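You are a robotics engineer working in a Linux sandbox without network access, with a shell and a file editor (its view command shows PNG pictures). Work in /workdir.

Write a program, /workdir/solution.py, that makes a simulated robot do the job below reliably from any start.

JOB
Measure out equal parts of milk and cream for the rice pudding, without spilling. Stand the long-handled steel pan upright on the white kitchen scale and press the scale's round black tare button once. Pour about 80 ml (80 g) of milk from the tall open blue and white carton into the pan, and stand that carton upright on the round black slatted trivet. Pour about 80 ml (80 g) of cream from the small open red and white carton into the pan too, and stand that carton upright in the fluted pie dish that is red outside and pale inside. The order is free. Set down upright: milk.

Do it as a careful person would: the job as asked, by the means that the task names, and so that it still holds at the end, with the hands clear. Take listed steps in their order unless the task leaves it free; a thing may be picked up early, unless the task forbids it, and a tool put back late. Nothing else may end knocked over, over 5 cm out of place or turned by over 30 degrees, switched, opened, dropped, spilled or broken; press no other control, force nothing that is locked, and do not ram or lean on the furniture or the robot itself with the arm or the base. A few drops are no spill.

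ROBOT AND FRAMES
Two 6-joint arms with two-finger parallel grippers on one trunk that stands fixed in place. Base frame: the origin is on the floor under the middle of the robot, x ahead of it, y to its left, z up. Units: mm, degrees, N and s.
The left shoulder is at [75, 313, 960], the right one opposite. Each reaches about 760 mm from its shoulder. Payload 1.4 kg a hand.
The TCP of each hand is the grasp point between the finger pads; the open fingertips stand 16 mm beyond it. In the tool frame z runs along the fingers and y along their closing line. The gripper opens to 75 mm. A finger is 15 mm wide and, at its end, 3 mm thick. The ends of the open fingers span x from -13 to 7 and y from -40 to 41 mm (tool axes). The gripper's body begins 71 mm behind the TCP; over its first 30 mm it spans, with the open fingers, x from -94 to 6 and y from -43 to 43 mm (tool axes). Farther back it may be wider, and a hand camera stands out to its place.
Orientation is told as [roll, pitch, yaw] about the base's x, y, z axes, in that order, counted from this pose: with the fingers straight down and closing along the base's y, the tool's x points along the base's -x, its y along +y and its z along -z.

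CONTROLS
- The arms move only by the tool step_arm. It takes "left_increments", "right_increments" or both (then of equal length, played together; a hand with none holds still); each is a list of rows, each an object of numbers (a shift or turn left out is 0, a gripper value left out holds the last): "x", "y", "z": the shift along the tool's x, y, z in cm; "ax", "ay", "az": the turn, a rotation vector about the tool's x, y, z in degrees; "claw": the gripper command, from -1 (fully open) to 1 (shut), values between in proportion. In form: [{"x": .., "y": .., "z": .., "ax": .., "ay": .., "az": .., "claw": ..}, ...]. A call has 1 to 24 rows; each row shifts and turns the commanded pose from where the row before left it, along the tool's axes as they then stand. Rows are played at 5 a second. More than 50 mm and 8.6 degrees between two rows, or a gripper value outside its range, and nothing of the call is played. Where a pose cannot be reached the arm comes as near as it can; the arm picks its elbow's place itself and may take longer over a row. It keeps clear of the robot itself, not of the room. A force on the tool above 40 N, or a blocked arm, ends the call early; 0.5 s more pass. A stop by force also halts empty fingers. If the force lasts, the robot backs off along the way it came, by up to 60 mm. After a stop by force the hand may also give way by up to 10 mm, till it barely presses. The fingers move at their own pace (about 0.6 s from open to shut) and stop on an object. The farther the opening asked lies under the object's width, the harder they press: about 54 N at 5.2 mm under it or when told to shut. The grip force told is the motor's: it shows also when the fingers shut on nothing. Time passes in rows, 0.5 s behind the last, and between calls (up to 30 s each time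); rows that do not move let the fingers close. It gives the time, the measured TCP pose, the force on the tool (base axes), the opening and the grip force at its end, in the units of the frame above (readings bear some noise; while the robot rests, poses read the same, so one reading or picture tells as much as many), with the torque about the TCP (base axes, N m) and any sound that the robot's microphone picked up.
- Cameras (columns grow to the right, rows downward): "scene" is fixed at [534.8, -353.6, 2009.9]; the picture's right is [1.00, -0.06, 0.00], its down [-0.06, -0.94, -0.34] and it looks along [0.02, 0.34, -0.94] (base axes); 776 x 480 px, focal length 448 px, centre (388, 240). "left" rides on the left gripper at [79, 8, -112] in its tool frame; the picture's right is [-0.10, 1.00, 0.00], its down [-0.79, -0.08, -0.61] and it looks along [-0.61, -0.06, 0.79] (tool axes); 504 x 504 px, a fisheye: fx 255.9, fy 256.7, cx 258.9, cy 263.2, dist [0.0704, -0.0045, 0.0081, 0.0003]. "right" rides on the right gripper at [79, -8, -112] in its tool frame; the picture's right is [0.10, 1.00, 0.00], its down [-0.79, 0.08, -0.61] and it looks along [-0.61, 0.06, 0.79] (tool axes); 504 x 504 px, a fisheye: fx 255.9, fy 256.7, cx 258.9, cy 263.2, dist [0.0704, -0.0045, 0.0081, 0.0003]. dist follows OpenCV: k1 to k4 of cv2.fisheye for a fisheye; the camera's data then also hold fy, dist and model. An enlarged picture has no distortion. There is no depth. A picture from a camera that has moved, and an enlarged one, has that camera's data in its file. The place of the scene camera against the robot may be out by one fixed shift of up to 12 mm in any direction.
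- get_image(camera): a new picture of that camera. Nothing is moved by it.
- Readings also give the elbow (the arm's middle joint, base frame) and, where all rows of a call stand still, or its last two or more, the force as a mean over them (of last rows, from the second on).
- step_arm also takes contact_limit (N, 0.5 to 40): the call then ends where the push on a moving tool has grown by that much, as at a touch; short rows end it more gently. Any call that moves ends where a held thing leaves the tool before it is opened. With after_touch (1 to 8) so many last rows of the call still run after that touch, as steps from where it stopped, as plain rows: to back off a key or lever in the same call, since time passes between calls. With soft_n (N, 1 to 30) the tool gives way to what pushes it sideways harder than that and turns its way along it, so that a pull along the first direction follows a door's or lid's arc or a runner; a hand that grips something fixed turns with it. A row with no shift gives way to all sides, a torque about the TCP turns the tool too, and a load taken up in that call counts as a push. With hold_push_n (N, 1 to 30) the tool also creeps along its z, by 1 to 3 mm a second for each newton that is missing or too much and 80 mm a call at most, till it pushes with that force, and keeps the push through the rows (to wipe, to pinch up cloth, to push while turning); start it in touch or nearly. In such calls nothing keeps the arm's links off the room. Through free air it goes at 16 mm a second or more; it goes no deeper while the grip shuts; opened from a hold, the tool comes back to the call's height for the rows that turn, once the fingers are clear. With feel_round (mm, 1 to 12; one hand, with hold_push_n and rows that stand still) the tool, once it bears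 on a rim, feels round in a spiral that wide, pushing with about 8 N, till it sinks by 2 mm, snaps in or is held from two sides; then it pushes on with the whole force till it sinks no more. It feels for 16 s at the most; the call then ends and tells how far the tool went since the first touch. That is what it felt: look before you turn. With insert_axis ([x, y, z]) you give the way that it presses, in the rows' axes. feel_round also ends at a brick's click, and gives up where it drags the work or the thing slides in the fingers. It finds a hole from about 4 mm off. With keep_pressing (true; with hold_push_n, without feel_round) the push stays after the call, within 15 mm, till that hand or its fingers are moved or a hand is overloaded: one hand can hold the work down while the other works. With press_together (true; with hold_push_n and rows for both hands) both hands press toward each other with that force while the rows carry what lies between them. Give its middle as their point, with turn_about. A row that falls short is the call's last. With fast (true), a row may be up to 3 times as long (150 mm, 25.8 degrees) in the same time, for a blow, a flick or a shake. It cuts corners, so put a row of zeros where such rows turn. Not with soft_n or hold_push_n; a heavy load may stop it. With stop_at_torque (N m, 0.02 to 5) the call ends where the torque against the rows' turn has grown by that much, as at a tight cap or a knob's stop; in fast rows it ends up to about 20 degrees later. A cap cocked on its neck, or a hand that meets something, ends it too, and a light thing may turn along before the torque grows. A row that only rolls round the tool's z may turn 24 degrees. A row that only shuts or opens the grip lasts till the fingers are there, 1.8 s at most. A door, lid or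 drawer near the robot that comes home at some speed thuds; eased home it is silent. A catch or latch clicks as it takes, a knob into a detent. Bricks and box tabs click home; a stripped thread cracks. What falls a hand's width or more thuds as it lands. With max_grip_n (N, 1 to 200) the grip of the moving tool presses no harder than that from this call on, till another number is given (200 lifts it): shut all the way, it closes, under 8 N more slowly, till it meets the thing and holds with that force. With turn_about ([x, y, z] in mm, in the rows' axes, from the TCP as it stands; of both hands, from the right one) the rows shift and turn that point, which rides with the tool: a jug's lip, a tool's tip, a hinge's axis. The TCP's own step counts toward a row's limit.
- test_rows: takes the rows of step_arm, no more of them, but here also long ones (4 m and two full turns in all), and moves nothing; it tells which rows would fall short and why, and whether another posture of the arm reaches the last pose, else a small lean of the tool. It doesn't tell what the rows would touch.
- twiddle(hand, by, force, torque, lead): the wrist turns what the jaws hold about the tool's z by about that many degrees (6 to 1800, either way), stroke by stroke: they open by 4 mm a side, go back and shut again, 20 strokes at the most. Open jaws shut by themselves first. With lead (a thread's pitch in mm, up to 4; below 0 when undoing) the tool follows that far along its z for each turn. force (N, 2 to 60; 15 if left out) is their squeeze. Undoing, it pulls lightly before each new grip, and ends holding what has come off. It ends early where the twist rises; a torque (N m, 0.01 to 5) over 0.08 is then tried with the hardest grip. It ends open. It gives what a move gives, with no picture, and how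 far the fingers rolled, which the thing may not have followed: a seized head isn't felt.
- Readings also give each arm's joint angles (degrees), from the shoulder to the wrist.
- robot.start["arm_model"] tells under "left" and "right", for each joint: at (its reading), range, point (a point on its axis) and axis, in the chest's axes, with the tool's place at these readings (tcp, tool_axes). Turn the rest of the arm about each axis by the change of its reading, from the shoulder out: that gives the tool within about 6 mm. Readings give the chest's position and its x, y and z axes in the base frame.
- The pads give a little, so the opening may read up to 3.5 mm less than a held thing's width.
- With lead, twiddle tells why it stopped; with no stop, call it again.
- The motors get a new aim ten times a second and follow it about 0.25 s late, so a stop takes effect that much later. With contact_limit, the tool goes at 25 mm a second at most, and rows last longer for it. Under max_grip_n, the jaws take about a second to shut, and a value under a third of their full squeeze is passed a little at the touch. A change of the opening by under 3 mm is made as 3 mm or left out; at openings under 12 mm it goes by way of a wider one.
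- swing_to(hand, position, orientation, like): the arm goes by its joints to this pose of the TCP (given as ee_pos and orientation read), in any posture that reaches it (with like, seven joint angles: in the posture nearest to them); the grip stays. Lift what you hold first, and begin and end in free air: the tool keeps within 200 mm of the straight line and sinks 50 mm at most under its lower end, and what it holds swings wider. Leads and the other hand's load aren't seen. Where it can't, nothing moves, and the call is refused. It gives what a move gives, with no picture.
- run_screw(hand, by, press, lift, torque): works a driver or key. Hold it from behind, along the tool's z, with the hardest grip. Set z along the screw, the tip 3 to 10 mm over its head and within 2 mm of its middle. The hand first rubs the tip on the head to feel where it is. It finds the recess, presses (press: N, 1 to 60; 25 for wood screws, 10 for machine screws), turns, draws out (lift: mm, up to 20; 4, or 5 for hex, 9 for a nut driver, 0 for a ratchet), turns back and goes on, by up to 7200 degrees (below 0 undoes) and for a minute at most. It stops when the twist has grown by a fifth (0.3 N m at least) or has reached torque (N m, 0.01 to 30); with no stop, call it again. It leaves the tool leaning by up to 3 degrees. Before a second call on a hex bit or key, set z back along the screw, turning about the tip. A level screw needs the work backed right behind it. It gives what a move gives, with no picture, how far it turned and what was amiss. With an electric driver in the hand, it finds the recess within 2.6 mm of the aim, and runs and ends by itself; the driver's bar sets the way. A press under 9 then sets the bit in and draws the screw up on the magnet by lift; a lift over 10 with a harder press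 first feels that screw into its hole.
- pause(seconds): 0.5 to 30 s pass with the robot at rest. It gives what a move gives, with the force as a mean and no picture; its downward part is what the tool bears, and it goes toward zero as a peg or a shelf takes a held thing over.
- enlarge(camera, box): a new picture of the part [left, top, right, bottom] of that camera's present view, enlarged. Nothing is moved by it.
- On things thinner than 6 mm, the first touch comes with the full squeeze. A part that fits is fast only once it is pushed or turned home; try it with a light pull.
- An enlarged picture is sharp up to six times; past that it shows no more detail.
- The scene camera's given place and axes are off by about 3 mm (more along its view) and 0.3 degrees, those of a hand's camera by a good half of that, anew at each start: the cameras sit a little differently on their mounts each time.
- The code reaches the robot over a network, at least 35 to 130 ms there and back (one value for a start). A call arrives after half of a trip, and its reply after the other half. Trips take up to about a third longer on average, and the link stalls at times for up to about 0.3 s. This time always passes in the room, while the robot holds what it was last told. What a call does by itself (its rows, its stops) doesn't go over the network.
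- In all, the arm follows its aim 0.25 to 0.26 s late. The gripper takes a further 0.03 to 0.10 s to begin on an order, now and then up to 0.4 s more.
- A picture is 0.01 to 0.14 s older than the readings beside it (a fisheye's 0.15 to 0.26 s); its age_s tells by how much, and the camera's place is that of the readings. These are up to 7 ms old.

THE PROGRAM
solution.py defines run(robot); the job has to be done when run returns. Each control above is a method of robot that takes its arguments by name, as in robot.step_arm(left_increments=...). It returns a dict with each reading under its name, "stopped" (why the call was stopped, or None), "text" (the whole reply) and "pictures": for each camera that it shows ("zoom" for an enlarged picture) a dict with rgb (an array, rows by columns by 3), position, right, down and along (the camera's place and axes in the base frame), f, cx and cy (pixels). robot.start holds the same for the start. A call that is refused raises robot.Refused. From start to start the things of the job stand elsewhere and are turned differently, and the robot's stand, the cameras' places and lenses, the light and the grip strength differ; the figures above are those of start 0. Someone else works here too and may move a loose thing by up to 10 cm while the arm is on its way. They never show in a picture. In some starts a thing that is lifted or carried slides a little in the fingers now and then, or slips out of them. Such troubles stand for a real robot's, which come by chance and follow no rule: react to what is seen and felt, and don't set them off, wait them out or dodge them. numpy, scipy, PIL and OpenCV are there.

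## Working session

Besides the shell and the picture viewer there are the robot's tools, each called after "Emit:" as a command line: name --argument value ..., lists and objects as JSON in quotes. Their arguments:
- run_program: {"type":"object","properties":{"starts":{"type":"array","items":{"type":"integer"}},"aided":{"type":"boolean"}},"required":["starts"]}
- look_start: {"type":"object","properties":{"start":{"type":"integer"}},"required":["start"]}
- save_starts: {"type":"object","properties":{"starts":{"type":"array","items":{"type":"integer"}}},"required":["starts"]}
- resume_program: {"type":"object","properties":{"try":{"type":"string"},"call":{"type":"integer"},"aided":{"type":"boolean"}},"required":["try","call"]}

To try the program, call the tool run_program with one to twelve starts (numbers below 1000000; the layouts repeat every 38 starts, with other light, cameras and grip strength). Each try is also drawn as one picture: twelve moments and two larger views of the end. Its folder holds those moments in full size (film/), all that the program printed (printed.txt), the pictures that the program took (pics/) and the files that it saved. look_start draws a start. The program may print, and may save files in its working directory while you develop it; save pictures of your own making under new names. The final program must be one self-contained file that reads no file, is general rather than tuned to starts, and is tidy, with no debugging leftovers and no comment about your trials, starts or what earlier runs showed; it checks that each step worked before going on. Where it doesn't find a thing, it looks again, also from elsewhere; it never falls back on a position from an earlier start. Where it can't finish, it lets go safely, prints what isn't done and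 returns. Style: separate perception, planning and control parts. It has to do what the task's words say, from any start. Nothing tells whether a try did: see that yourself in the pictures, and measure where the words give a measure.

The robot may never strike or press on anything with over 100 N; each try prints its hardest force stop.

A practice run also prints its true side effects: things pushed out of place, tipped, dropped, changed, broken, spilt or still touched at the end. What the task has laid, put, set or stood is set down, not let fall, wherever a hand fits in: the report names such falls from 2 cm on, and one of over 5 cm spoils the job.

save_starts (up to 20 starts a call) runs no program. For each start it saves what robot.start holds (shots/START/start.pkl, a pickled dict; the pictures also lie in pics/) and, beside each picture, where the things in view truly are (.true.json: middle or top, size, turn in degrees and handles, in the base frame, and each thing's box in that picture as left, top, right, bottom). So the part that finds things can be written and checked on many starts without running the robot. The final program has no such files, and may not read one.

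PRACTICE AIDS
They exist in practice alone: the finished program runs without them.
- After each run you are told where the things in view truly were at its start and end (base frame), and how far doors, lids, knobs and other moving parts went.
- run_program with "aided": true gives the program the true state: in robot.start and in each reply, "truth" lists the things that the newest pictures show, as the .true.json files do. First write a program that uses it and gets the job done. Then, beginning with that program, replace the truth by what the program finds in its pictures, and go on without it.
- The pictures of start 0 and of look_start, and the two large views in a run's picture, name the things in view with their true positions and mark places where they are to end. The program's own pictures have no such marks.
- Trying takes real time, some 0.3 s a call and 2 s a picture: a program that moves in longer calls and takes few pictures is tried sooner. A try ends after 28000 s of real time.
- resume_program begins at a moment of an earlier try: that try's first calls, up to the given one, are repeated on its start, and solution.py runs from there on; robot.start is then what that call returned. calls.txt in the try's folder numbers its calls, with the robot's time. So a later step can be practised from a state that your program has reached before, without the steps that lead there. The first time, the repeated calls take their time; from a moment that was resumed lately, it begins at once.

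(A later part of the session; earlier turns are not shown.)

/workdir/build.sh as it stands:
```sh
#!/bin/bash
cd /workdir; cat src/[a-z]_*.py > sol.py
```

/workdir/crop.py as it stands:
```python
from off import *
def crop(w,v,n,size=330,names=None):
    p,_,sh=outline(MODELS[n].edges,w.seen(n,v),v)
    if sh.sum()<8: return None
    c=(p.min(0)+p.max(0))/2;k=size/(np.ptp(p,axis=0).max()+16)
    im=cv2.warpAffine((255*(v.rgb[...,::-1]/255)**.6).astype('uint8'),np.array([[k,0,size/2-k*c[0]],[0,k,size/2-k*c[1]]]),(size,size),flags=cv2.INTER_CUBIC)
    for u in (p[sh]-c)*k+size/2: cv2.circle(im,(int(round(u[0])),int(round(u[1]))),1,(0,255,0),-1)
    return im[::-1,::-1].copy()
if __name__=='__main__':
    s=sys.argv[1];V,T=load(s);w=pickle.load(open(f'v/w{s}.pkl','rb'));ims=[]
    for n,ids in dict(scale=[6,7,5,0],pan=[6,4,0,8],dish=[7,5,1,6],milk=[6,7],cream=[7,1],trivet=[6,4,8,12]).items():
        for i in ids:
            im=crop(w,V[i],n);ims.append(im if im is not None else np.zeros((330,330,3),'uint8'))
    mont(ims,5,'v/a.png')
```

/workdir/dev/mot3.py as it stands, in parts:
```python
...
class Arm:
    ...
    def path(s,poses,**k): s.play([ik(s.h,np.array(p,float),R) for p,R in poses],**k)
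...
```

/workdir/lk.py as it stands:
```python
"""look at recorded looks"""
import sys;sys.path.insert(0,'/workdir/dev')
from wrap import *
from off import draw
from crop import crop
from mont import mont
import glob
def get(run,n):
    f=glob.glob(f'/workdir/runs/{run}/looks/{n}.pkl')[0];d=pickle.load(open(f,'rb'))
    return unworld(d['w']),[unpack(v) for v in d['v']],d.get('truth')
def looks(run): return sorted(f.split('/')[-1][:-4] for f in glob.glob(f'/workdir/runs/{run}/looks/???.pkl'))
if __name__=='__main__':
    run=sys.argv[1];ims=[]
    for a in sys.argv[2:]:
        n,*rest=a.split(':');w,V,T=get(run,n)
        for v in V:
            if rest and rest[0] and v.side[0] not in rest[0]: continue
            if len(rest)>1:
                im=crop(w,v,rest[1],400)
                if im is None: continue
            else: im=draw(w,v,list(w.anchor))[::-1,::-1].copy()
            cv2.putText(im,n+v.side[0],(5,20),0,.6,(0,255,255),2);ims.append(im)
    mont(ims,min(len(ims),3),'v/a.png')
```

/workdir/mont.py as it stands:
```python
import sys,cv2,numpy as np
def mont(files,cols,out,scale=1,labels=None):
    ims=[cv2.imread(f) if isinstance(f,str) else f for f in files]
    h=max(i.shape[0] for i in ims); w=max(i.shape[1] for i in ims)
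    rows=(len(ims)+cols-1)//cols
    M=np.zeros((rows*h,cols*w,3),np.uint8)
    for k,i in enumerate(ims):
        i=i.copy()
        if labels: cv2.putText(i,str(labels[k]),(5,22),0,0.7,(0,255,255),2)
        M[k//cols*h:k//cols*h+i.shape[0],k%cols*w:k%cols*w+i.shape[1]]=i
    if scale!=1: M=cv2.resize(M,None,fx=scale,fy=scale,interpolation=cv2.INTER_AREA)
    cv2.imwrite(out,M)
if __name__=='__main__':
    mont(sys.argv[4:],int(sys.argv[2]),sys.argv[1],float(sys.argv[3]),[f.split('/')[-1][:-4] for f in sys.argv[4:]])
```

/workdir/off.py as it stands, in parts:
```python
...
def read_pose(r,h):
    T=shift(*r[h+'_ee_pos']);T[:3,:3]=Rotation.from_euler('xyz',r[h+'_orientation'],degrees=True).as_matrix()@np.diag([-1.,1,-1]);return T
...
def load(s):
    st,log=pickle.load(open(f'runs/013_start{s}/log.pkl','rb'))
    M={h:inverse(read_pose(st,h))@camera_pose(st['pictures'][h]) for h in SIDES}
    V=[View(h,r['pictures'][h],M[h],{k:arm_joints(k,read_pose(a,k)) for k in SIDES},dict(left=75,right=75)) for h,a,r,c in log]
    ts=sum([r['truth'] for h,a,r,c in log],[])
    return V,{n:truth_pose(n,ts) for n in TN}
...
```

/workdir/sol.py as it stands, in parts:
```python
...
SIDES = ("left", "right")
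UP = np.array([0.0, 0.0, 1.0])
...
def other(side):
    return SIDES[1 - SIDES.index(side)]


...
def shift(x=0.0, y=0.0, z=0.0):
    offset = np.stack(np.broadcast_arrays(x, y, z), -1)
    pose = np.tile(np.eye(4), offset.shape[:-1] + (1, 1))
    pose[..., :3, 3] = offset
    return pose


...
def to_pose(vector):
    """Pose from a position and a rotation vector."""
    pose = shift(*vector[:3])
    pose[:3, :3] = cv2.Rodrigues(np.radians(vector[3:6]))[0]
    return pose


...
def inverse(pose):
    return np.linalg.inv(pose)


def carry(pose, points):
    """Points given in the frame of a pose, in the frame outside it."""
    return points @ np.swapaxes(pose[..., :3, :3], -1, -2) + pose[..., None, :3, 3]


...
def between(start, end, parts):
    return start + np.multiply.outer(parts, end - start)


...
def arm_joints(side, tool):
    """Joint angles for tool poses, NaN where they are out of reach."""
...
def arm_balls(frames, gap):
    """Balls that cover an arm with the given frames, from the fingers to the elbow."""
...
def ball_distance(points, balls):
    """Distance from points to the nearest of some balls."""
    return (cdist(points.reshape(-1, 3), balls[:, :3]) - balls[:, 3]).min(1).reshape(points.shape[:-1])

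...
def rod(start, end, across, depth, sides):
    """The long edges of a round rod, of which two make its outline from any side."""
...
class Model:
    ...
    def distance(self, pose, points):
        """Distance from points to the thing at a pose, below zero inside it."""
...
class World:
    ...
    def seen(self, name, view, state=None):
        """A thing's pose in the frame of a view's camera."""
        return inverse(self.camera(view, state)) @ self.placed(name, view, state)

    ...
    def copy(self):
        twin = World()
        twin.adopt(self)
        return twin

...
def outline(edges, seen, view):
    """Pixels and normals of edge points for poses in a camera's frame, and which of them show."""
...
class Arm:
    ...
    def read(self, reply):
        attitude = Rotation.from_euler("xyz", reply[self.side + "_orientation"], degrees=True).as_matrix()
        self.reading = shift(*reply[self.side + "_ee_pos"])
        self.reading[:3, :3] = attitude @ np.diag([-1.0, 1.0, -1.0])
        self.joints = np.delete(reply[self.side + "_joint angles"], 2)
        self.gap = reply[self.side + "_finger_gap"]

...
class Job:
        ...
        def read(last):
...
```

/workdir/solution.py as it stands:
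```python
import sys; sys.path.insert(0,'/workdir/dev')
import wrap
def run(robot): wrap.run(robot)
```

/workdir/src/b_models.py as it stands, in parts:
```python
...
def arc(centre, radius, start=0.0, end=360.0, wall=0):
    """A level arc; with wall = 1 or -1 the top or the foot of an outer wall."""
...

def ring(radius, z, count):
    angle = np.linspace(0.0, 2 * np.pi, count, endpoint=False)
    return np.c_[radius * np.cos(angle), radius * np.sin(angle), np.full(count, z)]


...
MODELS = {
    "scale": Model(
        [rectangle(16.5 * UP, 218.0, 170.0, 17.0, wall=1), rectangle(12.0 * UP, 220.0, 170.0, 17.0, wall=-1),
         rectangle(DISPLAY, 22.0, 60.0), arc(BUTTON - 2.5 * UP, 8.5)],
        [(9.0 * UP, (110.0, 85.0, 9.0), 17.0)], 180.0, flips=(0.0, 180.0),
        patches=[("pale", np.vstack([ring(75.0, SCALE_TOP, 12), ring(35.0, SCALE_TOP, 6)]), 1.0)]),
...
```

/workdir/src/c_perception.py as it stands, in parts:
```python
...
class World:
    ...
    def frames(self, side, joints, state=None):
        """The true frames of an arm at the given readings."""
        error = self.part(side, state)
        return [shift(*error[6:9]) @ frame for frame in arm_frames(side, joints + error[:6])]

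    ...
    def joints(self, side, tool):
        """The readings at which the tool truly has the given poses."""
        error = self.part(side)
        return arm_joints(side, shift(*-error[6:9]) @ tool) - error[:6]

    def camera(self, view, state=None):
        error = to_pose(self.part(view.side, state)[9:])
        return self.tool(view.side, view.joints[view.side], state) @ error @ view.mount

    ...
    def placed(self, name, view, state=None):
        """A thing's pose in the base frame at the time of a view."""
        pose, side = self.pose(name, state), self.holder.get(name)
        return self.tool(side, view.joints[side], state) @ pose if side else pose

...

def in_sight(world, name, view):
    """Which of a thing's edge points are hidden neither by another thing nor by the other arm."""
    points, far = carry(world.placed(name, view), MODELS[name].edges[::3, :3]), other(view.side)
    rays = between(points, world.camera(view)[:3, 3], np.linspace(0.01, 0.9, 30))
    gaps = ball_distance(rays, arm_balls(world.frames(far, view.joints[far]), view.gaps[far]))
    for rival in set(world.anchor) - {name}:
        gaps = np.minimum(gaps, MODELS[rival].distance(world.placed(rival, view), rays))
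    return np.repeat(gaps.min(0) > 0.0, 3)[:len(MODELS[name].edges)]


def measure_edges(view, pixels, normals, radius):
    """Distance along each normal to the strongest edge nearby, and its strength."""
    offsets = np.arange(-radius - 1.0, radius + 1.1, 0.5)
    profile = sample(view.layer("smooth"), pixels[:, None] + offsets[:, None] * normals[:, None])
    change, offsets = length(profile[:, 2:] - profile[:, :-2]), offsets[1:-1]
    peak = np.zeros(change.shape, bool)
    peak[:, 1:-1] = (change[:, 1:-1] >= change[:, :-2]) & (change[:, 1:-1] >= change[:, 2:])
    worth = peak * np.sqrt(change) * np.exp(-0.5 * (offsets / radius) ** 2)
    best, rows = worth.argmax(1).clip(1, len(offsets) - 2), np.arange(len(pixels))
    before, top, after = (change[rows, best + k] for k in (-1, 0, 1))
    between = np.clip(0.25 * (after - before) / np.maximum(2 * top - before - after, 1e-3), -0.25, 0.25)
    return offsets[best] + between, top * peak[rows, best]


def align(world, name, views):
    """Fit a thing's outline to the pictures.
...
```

View /workdir/v/a.png

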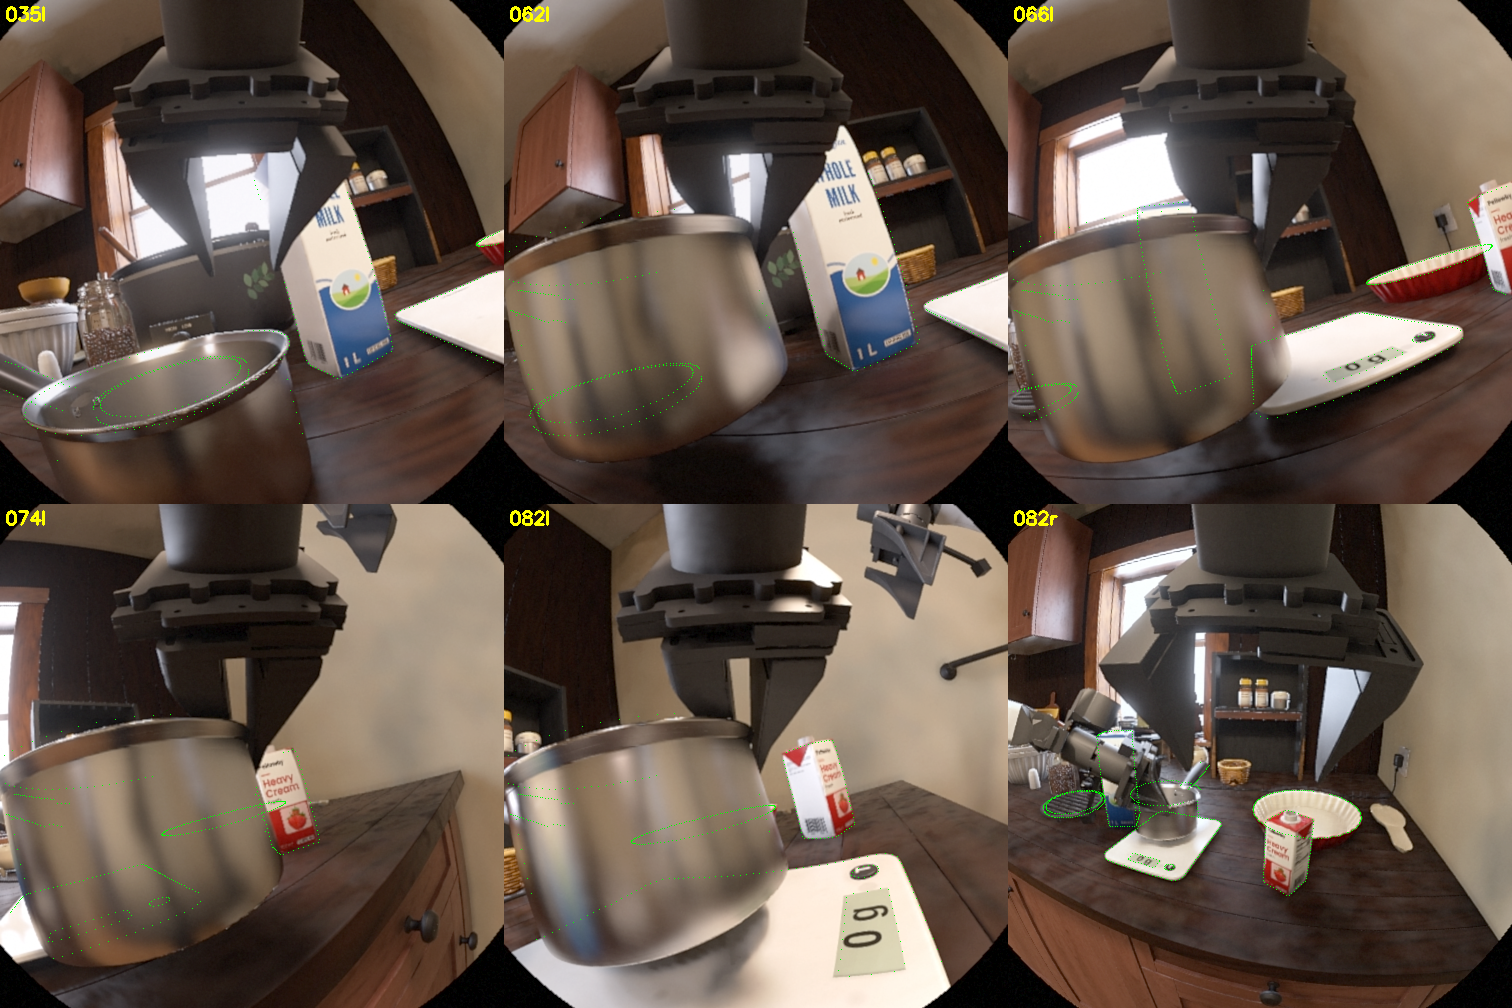

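```bash
cd /workdir; python - <<'EOF'
import glob,os,time
fs=sorted(glob.glob('runs/014_start13/looks/*.pkl'),key=os.path.getmtime);t0=os.path.getmtime(fs[0])
print(' '.join('%s:%.0f'%(f.split('/')[-1][:-4],os.path.getmtime(f)-t0) for f in fs))
for d in sorted(glob.glob('runs/013*')):
    print(d,*[time.strftime('%H:%M:%S',time.gmtime(os.path.getmtime(d+'/'+f))) for f in('solution.py','log.pkl','film')])
EOF
ls runs/014_start13/pics | wc -l
```

```text
006:0 010:9 014:18 018:27 022:37 026:46 030:54 030s:79 035:108 035s:109 039:117 045:127 051:137 062:164 062s:165 066:178 070:191 074:199 078:215 078s:216 082:226 088:241 097:268 097s:268 102:277 106:286 112:297 116:303 117z:305 123:312 129:320 138:336 139z:338 139s:338 143:347 147:353 152:362 156:370 162:380 168:392 179:424 179s:425 183:441 184z:445 188:458 194:477 196z:484 198z:488 200z:492 202z:495 204z:499 206z:503 208z:507 210z:510 212z:514 214z:518 216z:522 218z:526 220z:530 222z:533 224z:537 226z:541 228z:545 230z:548 232z:552 234z:556 236z:559 238z:563 240z:567 242z:570 244z:574 246z:578 248z:582 250z:590 252z:598 254z:606 256z:614 258z:623 260z:633 262z:644 264z:654 266z:666 268z:675 270z:684 272z:697 274z:712 276z:724 278z:738 280z:753 282z:773 284z:793 286z:811 288z:827 290z:842 292z:855 295z:894 303:956 303s:956 307:974 313:989 322:1017 322s:1018 326:1037 330:1048 334:1061 338:1071 344:1086 350:1101 361:1143 361s:1144 365:1156 366z:1159 370:1169 376:1186 378z:1191 380z:1194 382z:1198 384z:1201 386z:1206 388z:1210 390z:1214 392z:1219 394z:1223 396z:1227 398z:1235 400z:1247 402z:1258 404z:1269 406z:1279 408z:1289 410z:1304 411z:1307 413z:1321 415z:1337 417z:1351 419z:1364 421z:1377 423z:1393 425z:1409 427z:1423 429z:1438 431z:1454 433z:1470 435z:1486 437z:1501 439z:1514 441z:1530 444z:1572 452:1629 452s:1629 456:1640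 460:1659 465:1674 471:1694 480:1720 480s:1720 484:1731 488:1743 492:1755 495:1762
runs/013_start0 19:56:57 19:59:15 19:59:33
runs/013_start17 19:58:41 20:00:08 20:00:19
runs/013_start25 19:56:58 19:59:23 19:59:38
runs/013_start27 19:58:37 20:00:10 20:00:21
runs/013_start29 19:56:58 19:59:18 19:59:36
runs/013_start36 19:57:00 19:59:24 19:59:40
runs/013_start4 19:58:39 20:00:08 20:00:20
runs/013_start7 19:58:44 20:00:08 20:00:20
422
```

```bash
cd /workdir; python - <<'EOF'
from mont import mont
import glob
fs=['runs/014_start13/pics/%03d_zoom.png'%n for n in (258,266,290,292,295,408,410,411,413,439,441,444)]
mont(fs,6,'v/a.png',0.5,[f[-12:-9] for f in fs])
EOF
ls runs/014_start13/film
```

```text
00_0s.png
01_27s.png
02_69s.png
03_92s.png
04_121s.png
05_153s.png
06_182s.png
07_226s.png
08_279s.png
09_349s.png
10_409s.png
11_495s.png[ WARN:0@0.007] global loadsave.cpp:275 findDecoder imread_('runs/014_start13/pics/258_zoom.png'): can't open/read file: check file path/integrity
[ WARN:0@0.007] global loadsave.cpp:275 findDecoder imread_('runs/014_start13/pics/266_zoom.png'): can't open/read file: check file path/integrity
[ WARN:0@0.027] global loadsave.cpp:275 findDecoder imread_('runs/014_start13/pics/295_zoom.png'): can't open/read file: check file path/integrity
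[ WARN:0@0.027] global loadsave.cpp:275 findDecoder imread_('runs/014_start13/pics/408_zoom.png'): can't open/read file: check file path/integrity
[ WARN:0@0.027] global loadsave.cpp:275 findDecoder imread_('runs/014_start13/pics/410_zoom.png'): can't open/read file: check file path/integrity
[ WARN:0@0.027] global loadsave.cpp:275 findDecoder imread_('runs/014_start13/pics/411_zoom.png'): can't open/read file: check file path/integrity
[ WARN:0@0.027] global loadsave.cpp:275 findDecoder imread_('runs/014_start13/pics/413_zoom.png'): can't open/read file: check file path/integrity
[ WARN:0@0.046] global loadsave.cpp:275 findDecoder imread_('runs/014_start13/pics/444_zoom.png'): can't open/read file: check file path/integrity
Traceback (most recent call last):
  File "<stdin>", line 4, in <module>
  File "/workdir/mont.py", line 4, in mont
    h=max(i.shape[0] for i in ims); w=max(i.shape[1] for i in ims)
  File "/workdir/mont.py", line 4, in <genexpr>
    h=max(i.shape[0] for i in ims); w=max(i.shape[1] for i in ims)
          ^^^^^^^
AttributeError: 'NoneType' object has no attribute 'shape'
```

View /workdir/v/a.png

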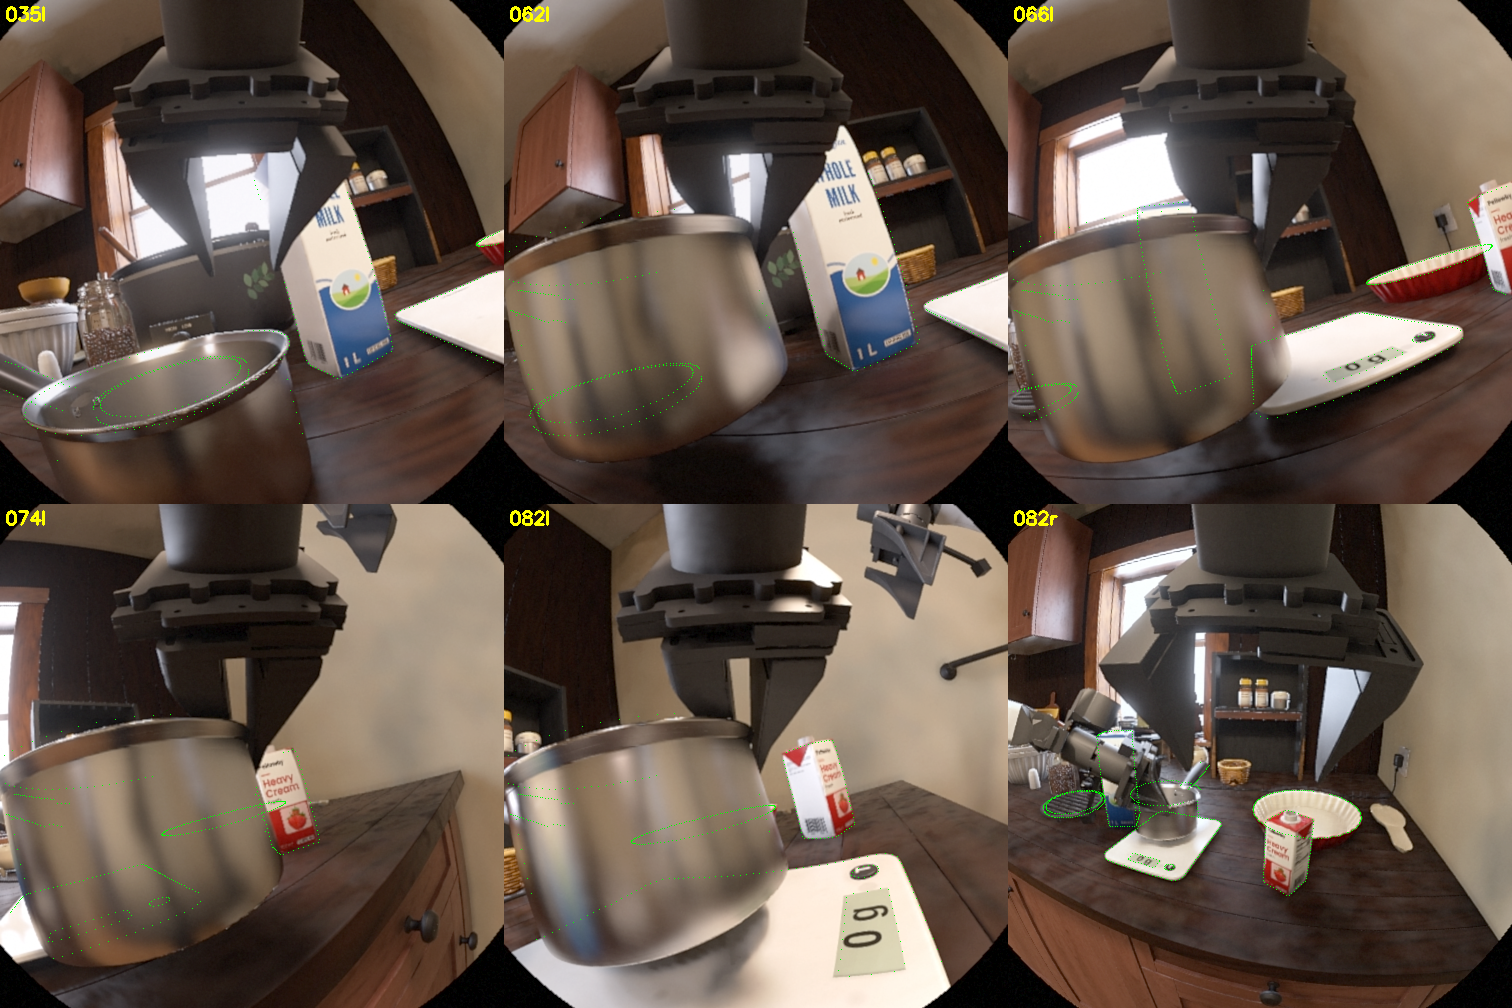

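```bash
cd /workdir; python - <<'EOF'
from lk import *
ns=(258,266,290,292,295,408,410,411,413,439,441,444)
mont([cv2.resize(get('014_start13','%03dz'%n)[1][0].rgb[::-1,::-1,::-1].astype('uint8'),(240,240)) for n in ns],6,'v/a.png',1,ns)
EOF
python mont.py v/b.png 2 1 runs/014_start13/film/08_279s.png runs/014_start13/film/10_409s.png
```

```text
(no output)
```

View /workdir/v/a.png

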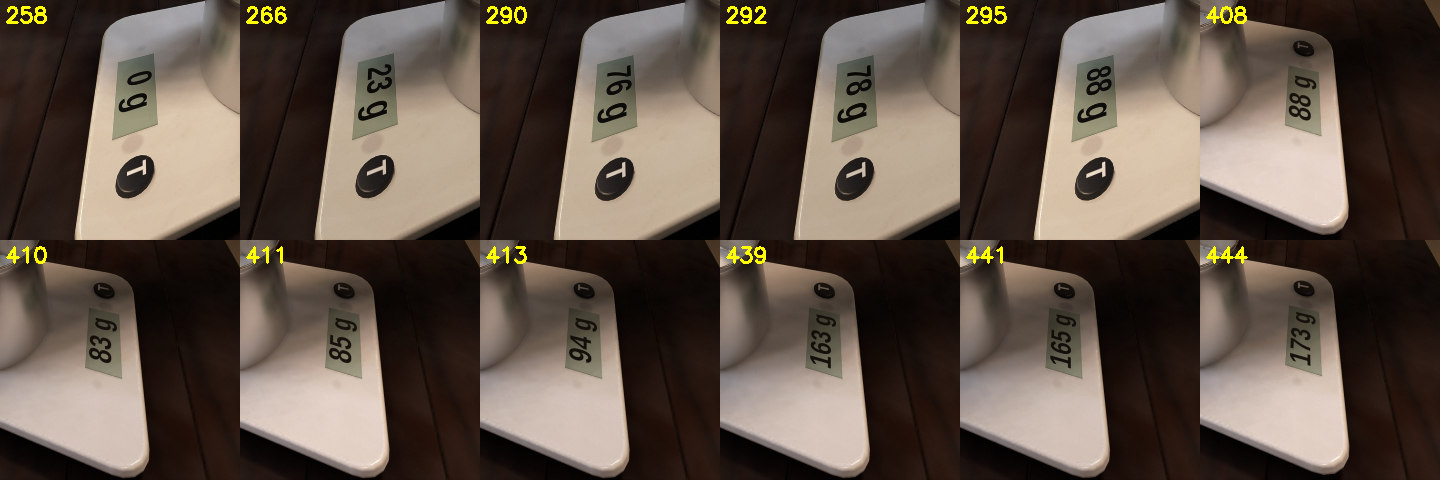

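```bash
cd /workdir; cat > cmdoff.py <<'EOF'
from off import *
from scipy.optimize import least_squares
for s in (0,4,7,17,25,27,29,36):
    st,log=pickle.load(open(f'runs/013_start{s}/log.pkl','rb'))
    for h in SIDES:
        C=[];Rd=[]
        for hh,a,r,c in log:
            if hh==h:
                T=shift(*c[0]);T[:3,:3]=c[1];C.append(T);Rd.append(read_pose(a,h))
        C=np.array(C);Rd=np.array(Rd);S0=read_pose(st,h)
        def res(x): return (arm_joints(h,S0@to_pose(x)@inverse(S0)@C)-arm_joints(h,Rd)).ravel()
        f=least_squares(res,np.zeros(6));print(s,h[0],'raw',res(np.zeros(6)).reshape(-1,6).mean(0),'fit rms',np.sqrt((f.fun.reshape(-1,6)**2).mean(0)),'cmd0',(S0@to_pose(f.x))[:3,3].round(),S0[:3,3].round(),f.x[3:])
EOF
python cmdoff.py; python lk.py 014_start13 179 188 194
```

```text
0 l raw [-0.42  3.31 -7.75  4.46 -0.47  0.05] fit rms [0.28 0.23 0.37 0.27 0.29 0.21] cmd0 [315. 548. 870.] [317. 547. 886.] [-0.35  0.3   0.03]
0 r raw [ 0.13  1.31 -3.31  1.75  0.16 -0.08] fit rms [0.26 0.39 0.71 0.59 0.33 0.38] cmd0 [ 308. -303.  879.] [ 307. -302.  885.] [-0.01 -0.08 -0.17]
4 l raw [ 0.08  0.06 -0.13 -0.09  0.18  0.16] fit rms [0.23 0.47 0.86 0.25 0.29 0.57] cmd0 [302. 300. 883.] [306. 300. 885.] [ 0.11  0.6  -0.1 ]
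4 r raw [-0.06  0.02 -0.   -0.24 -0.05 -0.1 ] fit rms [0.34 0.22 0.29 0.2  0.41 0.41] cmd0 [ 304. -301.  883.] [ 307. -300.  884.] [ 0.1   0.42 -0.06]
7 l raw [-0.36  3.65 -8.54  4.88 -0.36  0.02] fit rms [0.13 0.32 0.47 0.25 0.24 0.34] cmd0 [302. 557. 870.] [305. 556. 887.] [-0.24  0.23 -0.03]
7 r raw [ 0.25  3.47 -7.77  4.39  0.27  0.1 ] fit rms [0.18 0.21 0.36 0.47 0.34 0.42] cmd0 [ 396. -301.  869.] [ 397. -301.  884.] [-0.11 -0.11 -0.07]
17 l raw [-0.63  3.76 -9.15  5.32 -0.67 -0.15] fit rms [0.23 0.29 0.42 0.29 0.32 0.34] cmd0 [305. 554. 869.] [307. 553. 887.] [-0.3   0.11 -0.1 ]
17 r raw [-0.02  1.77 -3.86  2.03 -0.06 -0.03] fit rms [0.34 0.42 0.6  0.32 0.46 0.48] cmd0 [ 291. -379.  877.] [ 294. -378.  885.] [ 0.17  0.26 -0.17]
25 l raw [-0.51  3.63 -8.32  4.62 -0.44  0.02] fit rms [0.2  0.33 0.39 0.35 0.28 0.37] cmd0 [307. 554. 871.] [310. 553. 888.] [-0.29  0.41  0.1 ]
25 r raw [-0.07  3.34 -7.46  4.17 -0.09 -0.08] fit rms [0.16 0.38 0.42 0.3  0.28 0.45] cmd0 [ 396. -302.  869.] [ 398. -301.  884.] [ 0.23  0.15 -0.14]
27 l raw [ 0.06 -0.02  0.01 -0.13 -0.02  0.13] fit rms [0.27 0.21 0.52 0.32 0.37 0.23] cmd0 [ 308.  304. 1033.] [ 309.  303. 1033.] [-0.15  0.04 -0.05]
27 r raw [ 0.09 -0.06  0.03 -0.03  0.08 -0.07] fit rms [0.26 0.24 0.36 0.33 0.45 0.51] cmd0 [ 238. -462. 1035.] [ 237. -462. 1034.] [-0.01 -0.09 -0.14]
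29 l raw [ 0.16  0.16 -0.18 -0.09  0.19  0.2 ] fit rms [0.36 0.34 0.8  0.61 0.46 0.43] cmd0 [303. 300. 891.] [302. 300. 890.] [ 0.1  -0.18  0.02]
29 r raw [-0.04 -0.13  0.29 -0.32  0.   -0.06] fit rms [0.36 0.18 0.49 0.3  0.35 0.51] cmd0 [ 291. -378.  884.] [ 292. -377.  884.] [ 0.09  0.29 -0.15]
36 l raw [ 0.01 -0.06  0.02 -0.2  -0.    0.14] fit rms [0.19 0.15 0.16 0.18 0.21 0.4 ] cmd0 [ 242.  492. 1032.] [ 243.  491. 1032.] [-0.16  0.23  0.03]
36 r raw [ 0.09  0.11 -0.12 -0.13  0.11 -0.06] fit rms [0.13 0.21 0.47 0.32 0.25 0.44] cmd0 [ 235. -463. 1034.] [ 237. -462. 1034.] [ 0.07  0.34 -0.1 ]
```

View /workdir/v/a.png

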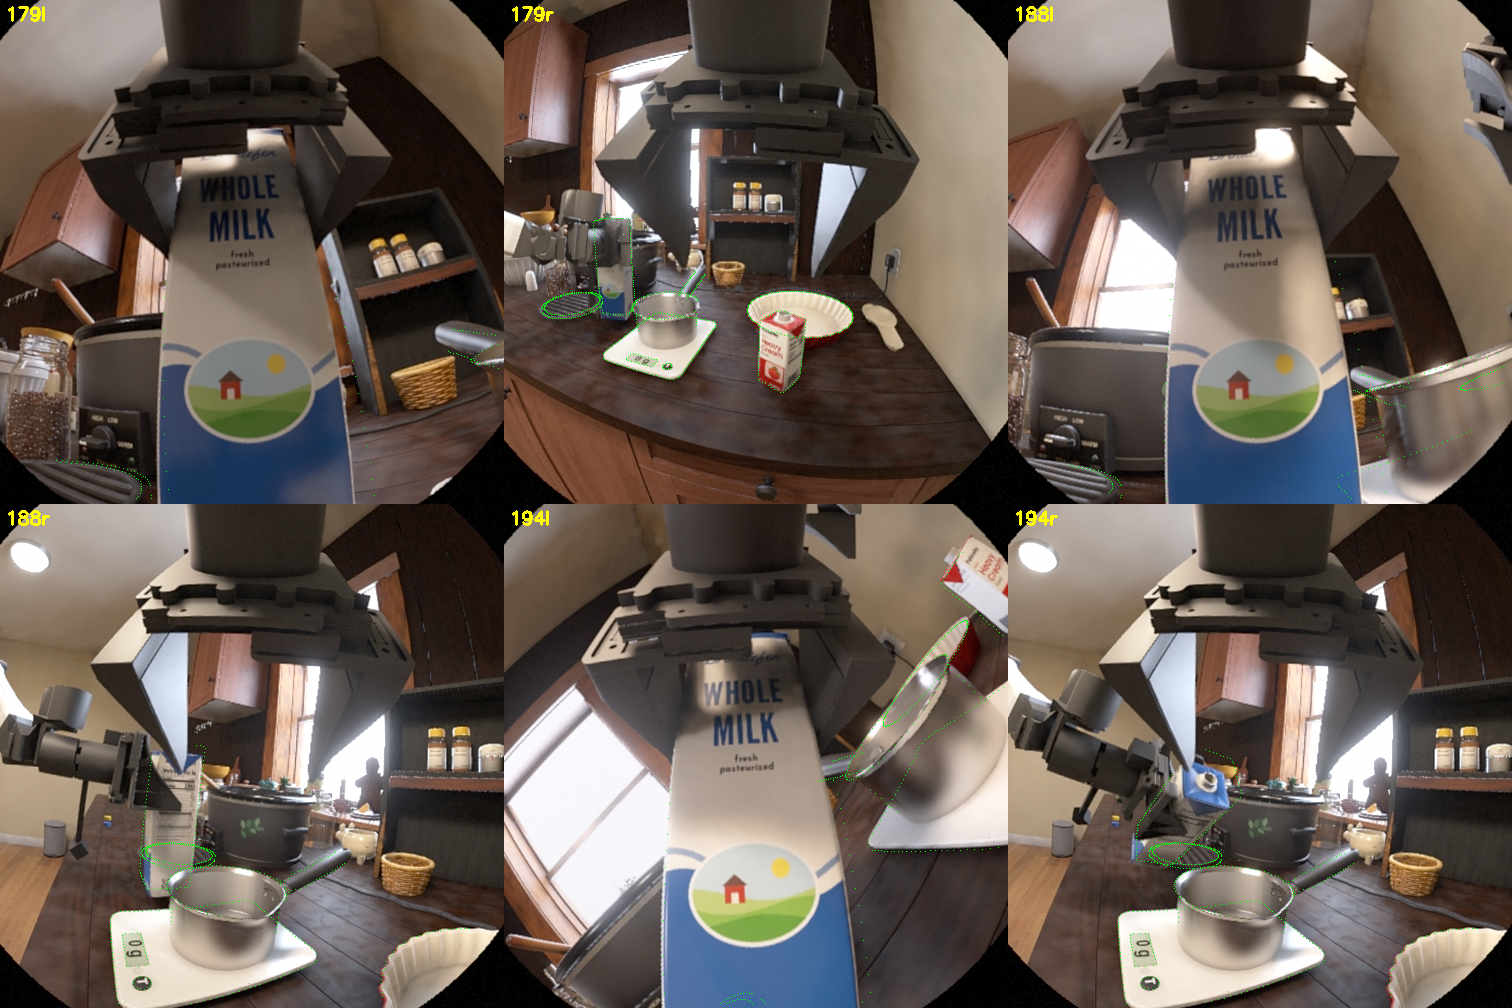

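```bash
cd /workdir; python - <<'EOF'
import re
p='src/b_models.py';s=open(p).read()
s=s.replace('''def ring(radius, z, count):''','''def lathe(profile):
    """The level edges of a turned body whose profile is given as radii and heights, from its foot up."""
    profile, parts = np.array(profile, float), []
    runs = np.diff(profile, axis=0)
    for (radius, z), faces in zip(profile[1:], zip(runs, runs[1:])):
        part = arc(z * UP, radius, wall=1)
        parts.append(np.hstack([part[:, :6], *[rise * part[:, 9:] - run * UP for run, rise in faces]]))
    return np.vstack(parts)


def ring(radius, z, count):''')
open(p,'w').write(s)
EOF
./build.sh; cat > t1.py <<'EOF'
from lk import *
def dr(w,v,E,k=2):
    im=cv2.resize((255*(v.rgb[...,::-1]/255)**.7).astype('uint8'),None,fx=k,fy=k,interpolation=cv2.INTER_CUBIC)
    p,_,sh=outline(E,w.seen('pan',v),v)
    for u in (p[sh]+.5)*k-.5: cv2.circle(im,(int(round(u[0])),int(round(u[1]))),2,(0,255,0),-1)
    return im[::-1,::-1].copy()
ims=[]
for n,k in(('051',0),('082',0),('194',0),('194',1)):
    w,V,T=get('014_start13',n)
    E=np.vstack([MODELS['pan'].edges,lathe([(0,0),(52,0),(58,2),(62.5,6.5),(64,14),(64,60)])])
    im=dr(w,V[k],E);p,_,sh=outline(E,w.seen('pan',V[k]),V[k]);c=(1008-2*np.median(p[sh],0)).clip(350,658).astype(int)
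    ims.append(im[c[1]-350:c[1]+350,c[0]-350:c[0]+350])
mont(ims,2,'v/a.png')
EOF
python t1.py
```

```text
(no output)
```

View /workdir/v/a.png

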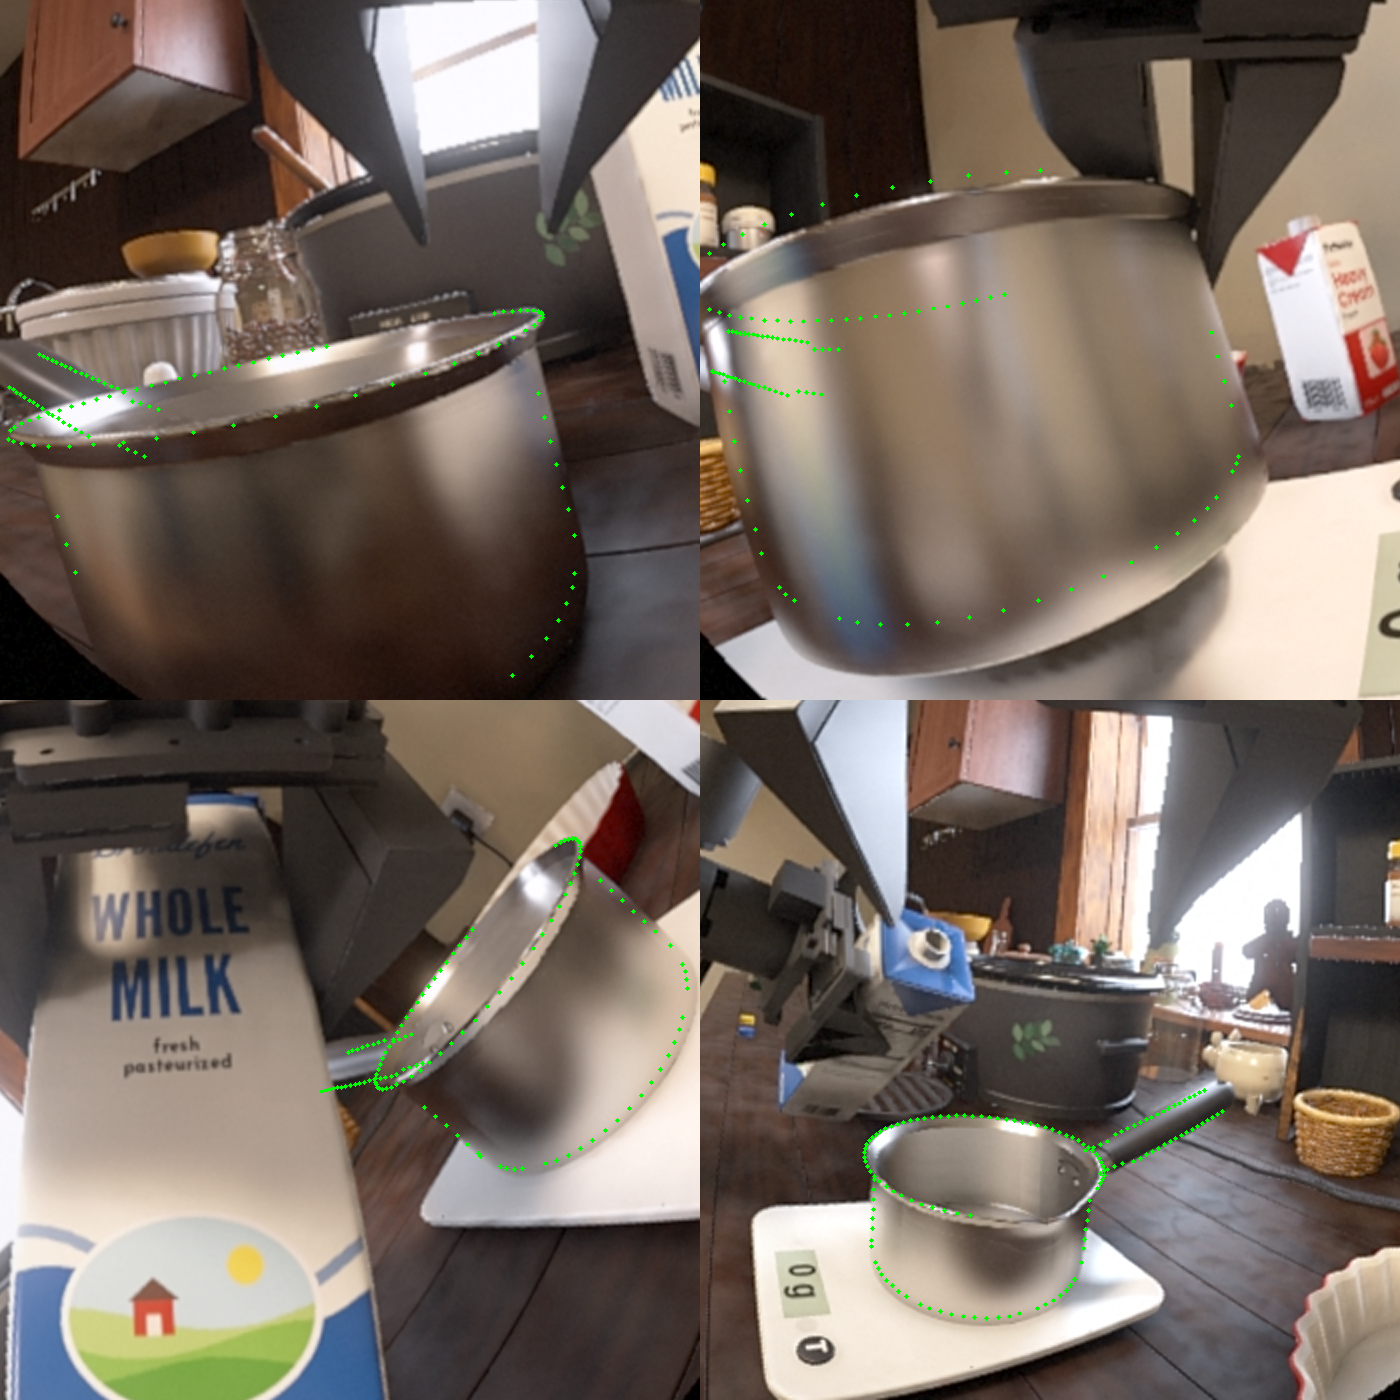

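```bash
cd /workdir; python - <<'EOF'
p='src/c_perception.py';s=open(p).read()
old=s[s.index('def in_sight'):s.index('def measure_edges')]
new='''def in_sight(world, name, view):
    """Which of a thing's edge points are hidden neither by any of the things nor by the other arm."""
    points, far = carry(world.placed(name, view), MODELS[name].edges[::3, :3]), other(view.side)
    rays = between(points, world.camera(view)[:3, 3], np.linspace(0.01, 0.9, 30))
    gaps = ball_distance(rays, arm_balls(world.frames(far, view.joints[far]), view.gaps[far]))
    for thing in world.anchor:
        gaps = np.minimum(gaps, MODELS[thing].distance(world.placed(thing, view), rays) + 11.0 * (thing == name))
    return np.repeat(gaps.min(0) > 0.0, 3)[:len(MODELS[name].edges)]


'''
open(p,'w').write(s.replace(old,new))
EOF
./build.sh; cat > t2.py <<'EOF'
from lk import *
D=[get('014_start13',n) for n in ('035','039','051','097','102','116','147','156','168','183','194','307','338','365','460','492')]
def edges(R,Z,r,f,z0):
    a=np.radians(np.arange(0,91,22.5))
    prof=[(0,z0)]+[(r-f+f*np.sin(t),z0+f-f*np.cos(t)) for t in a]+[(r,60)]
    return np.vstack([arc(Z*UP,R,-60,240),rod((105.0, 0.0, 59.0), (205.0, 0.0, 82.0), 14.0, 11.0, 8),rod((78.0, 0.0, 54.0), (103.0, 0.0, 58.5), 11.5, 8.5, 8),rod((z0+f)*UP,60*UP,r,r,24),lathe(prof)])
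def ev(x):
    MODELS['pan'].edges=edges(*x);return np.mean([align(w,'pan',V)[2] for w,V,T in D])
x=np.array([70,72,65,9,0.]);b=ev(x);print(b)
for it in range(2):
  for k,st in((2,.7),(3,2),(4,1),(0,.7),(1,.8)):
    for sg in(1,-1):
        ok=0
        while 1:
            y=x.copy();y[k]+=sg*st;e=ev(y)
            if e>b: x,b,ok=y,e,1
            else: break
        if ok: break
    print(x,round(b,3),flush=True)
EOF
time python t2.py
```

```text
0.683692493737583
[70.  72.  65.7  9.   0. ] 0.706
[70.  72.  65.7  5.   0. ] 0.745
[70.  72.  65.7  5.   0. ] 0.745
[70.  72.  65.7  5.   0. ] 0.745
[70.  72.  65.7  5.   0. ] 0.745
[70.  72.  65.7  5.   0. ] 0.745
[70.  72.  65.7  5.   0. ] 0.745
[70.  72.  65.7  5.   0. ] 0.745
[70.  72.  65.7  5.   0. ] 0.745
[70.  72.  65.7  5.   0. ] 0.745
real	0m30.676s
user	0m30.423s
sys	0m0.254s
```

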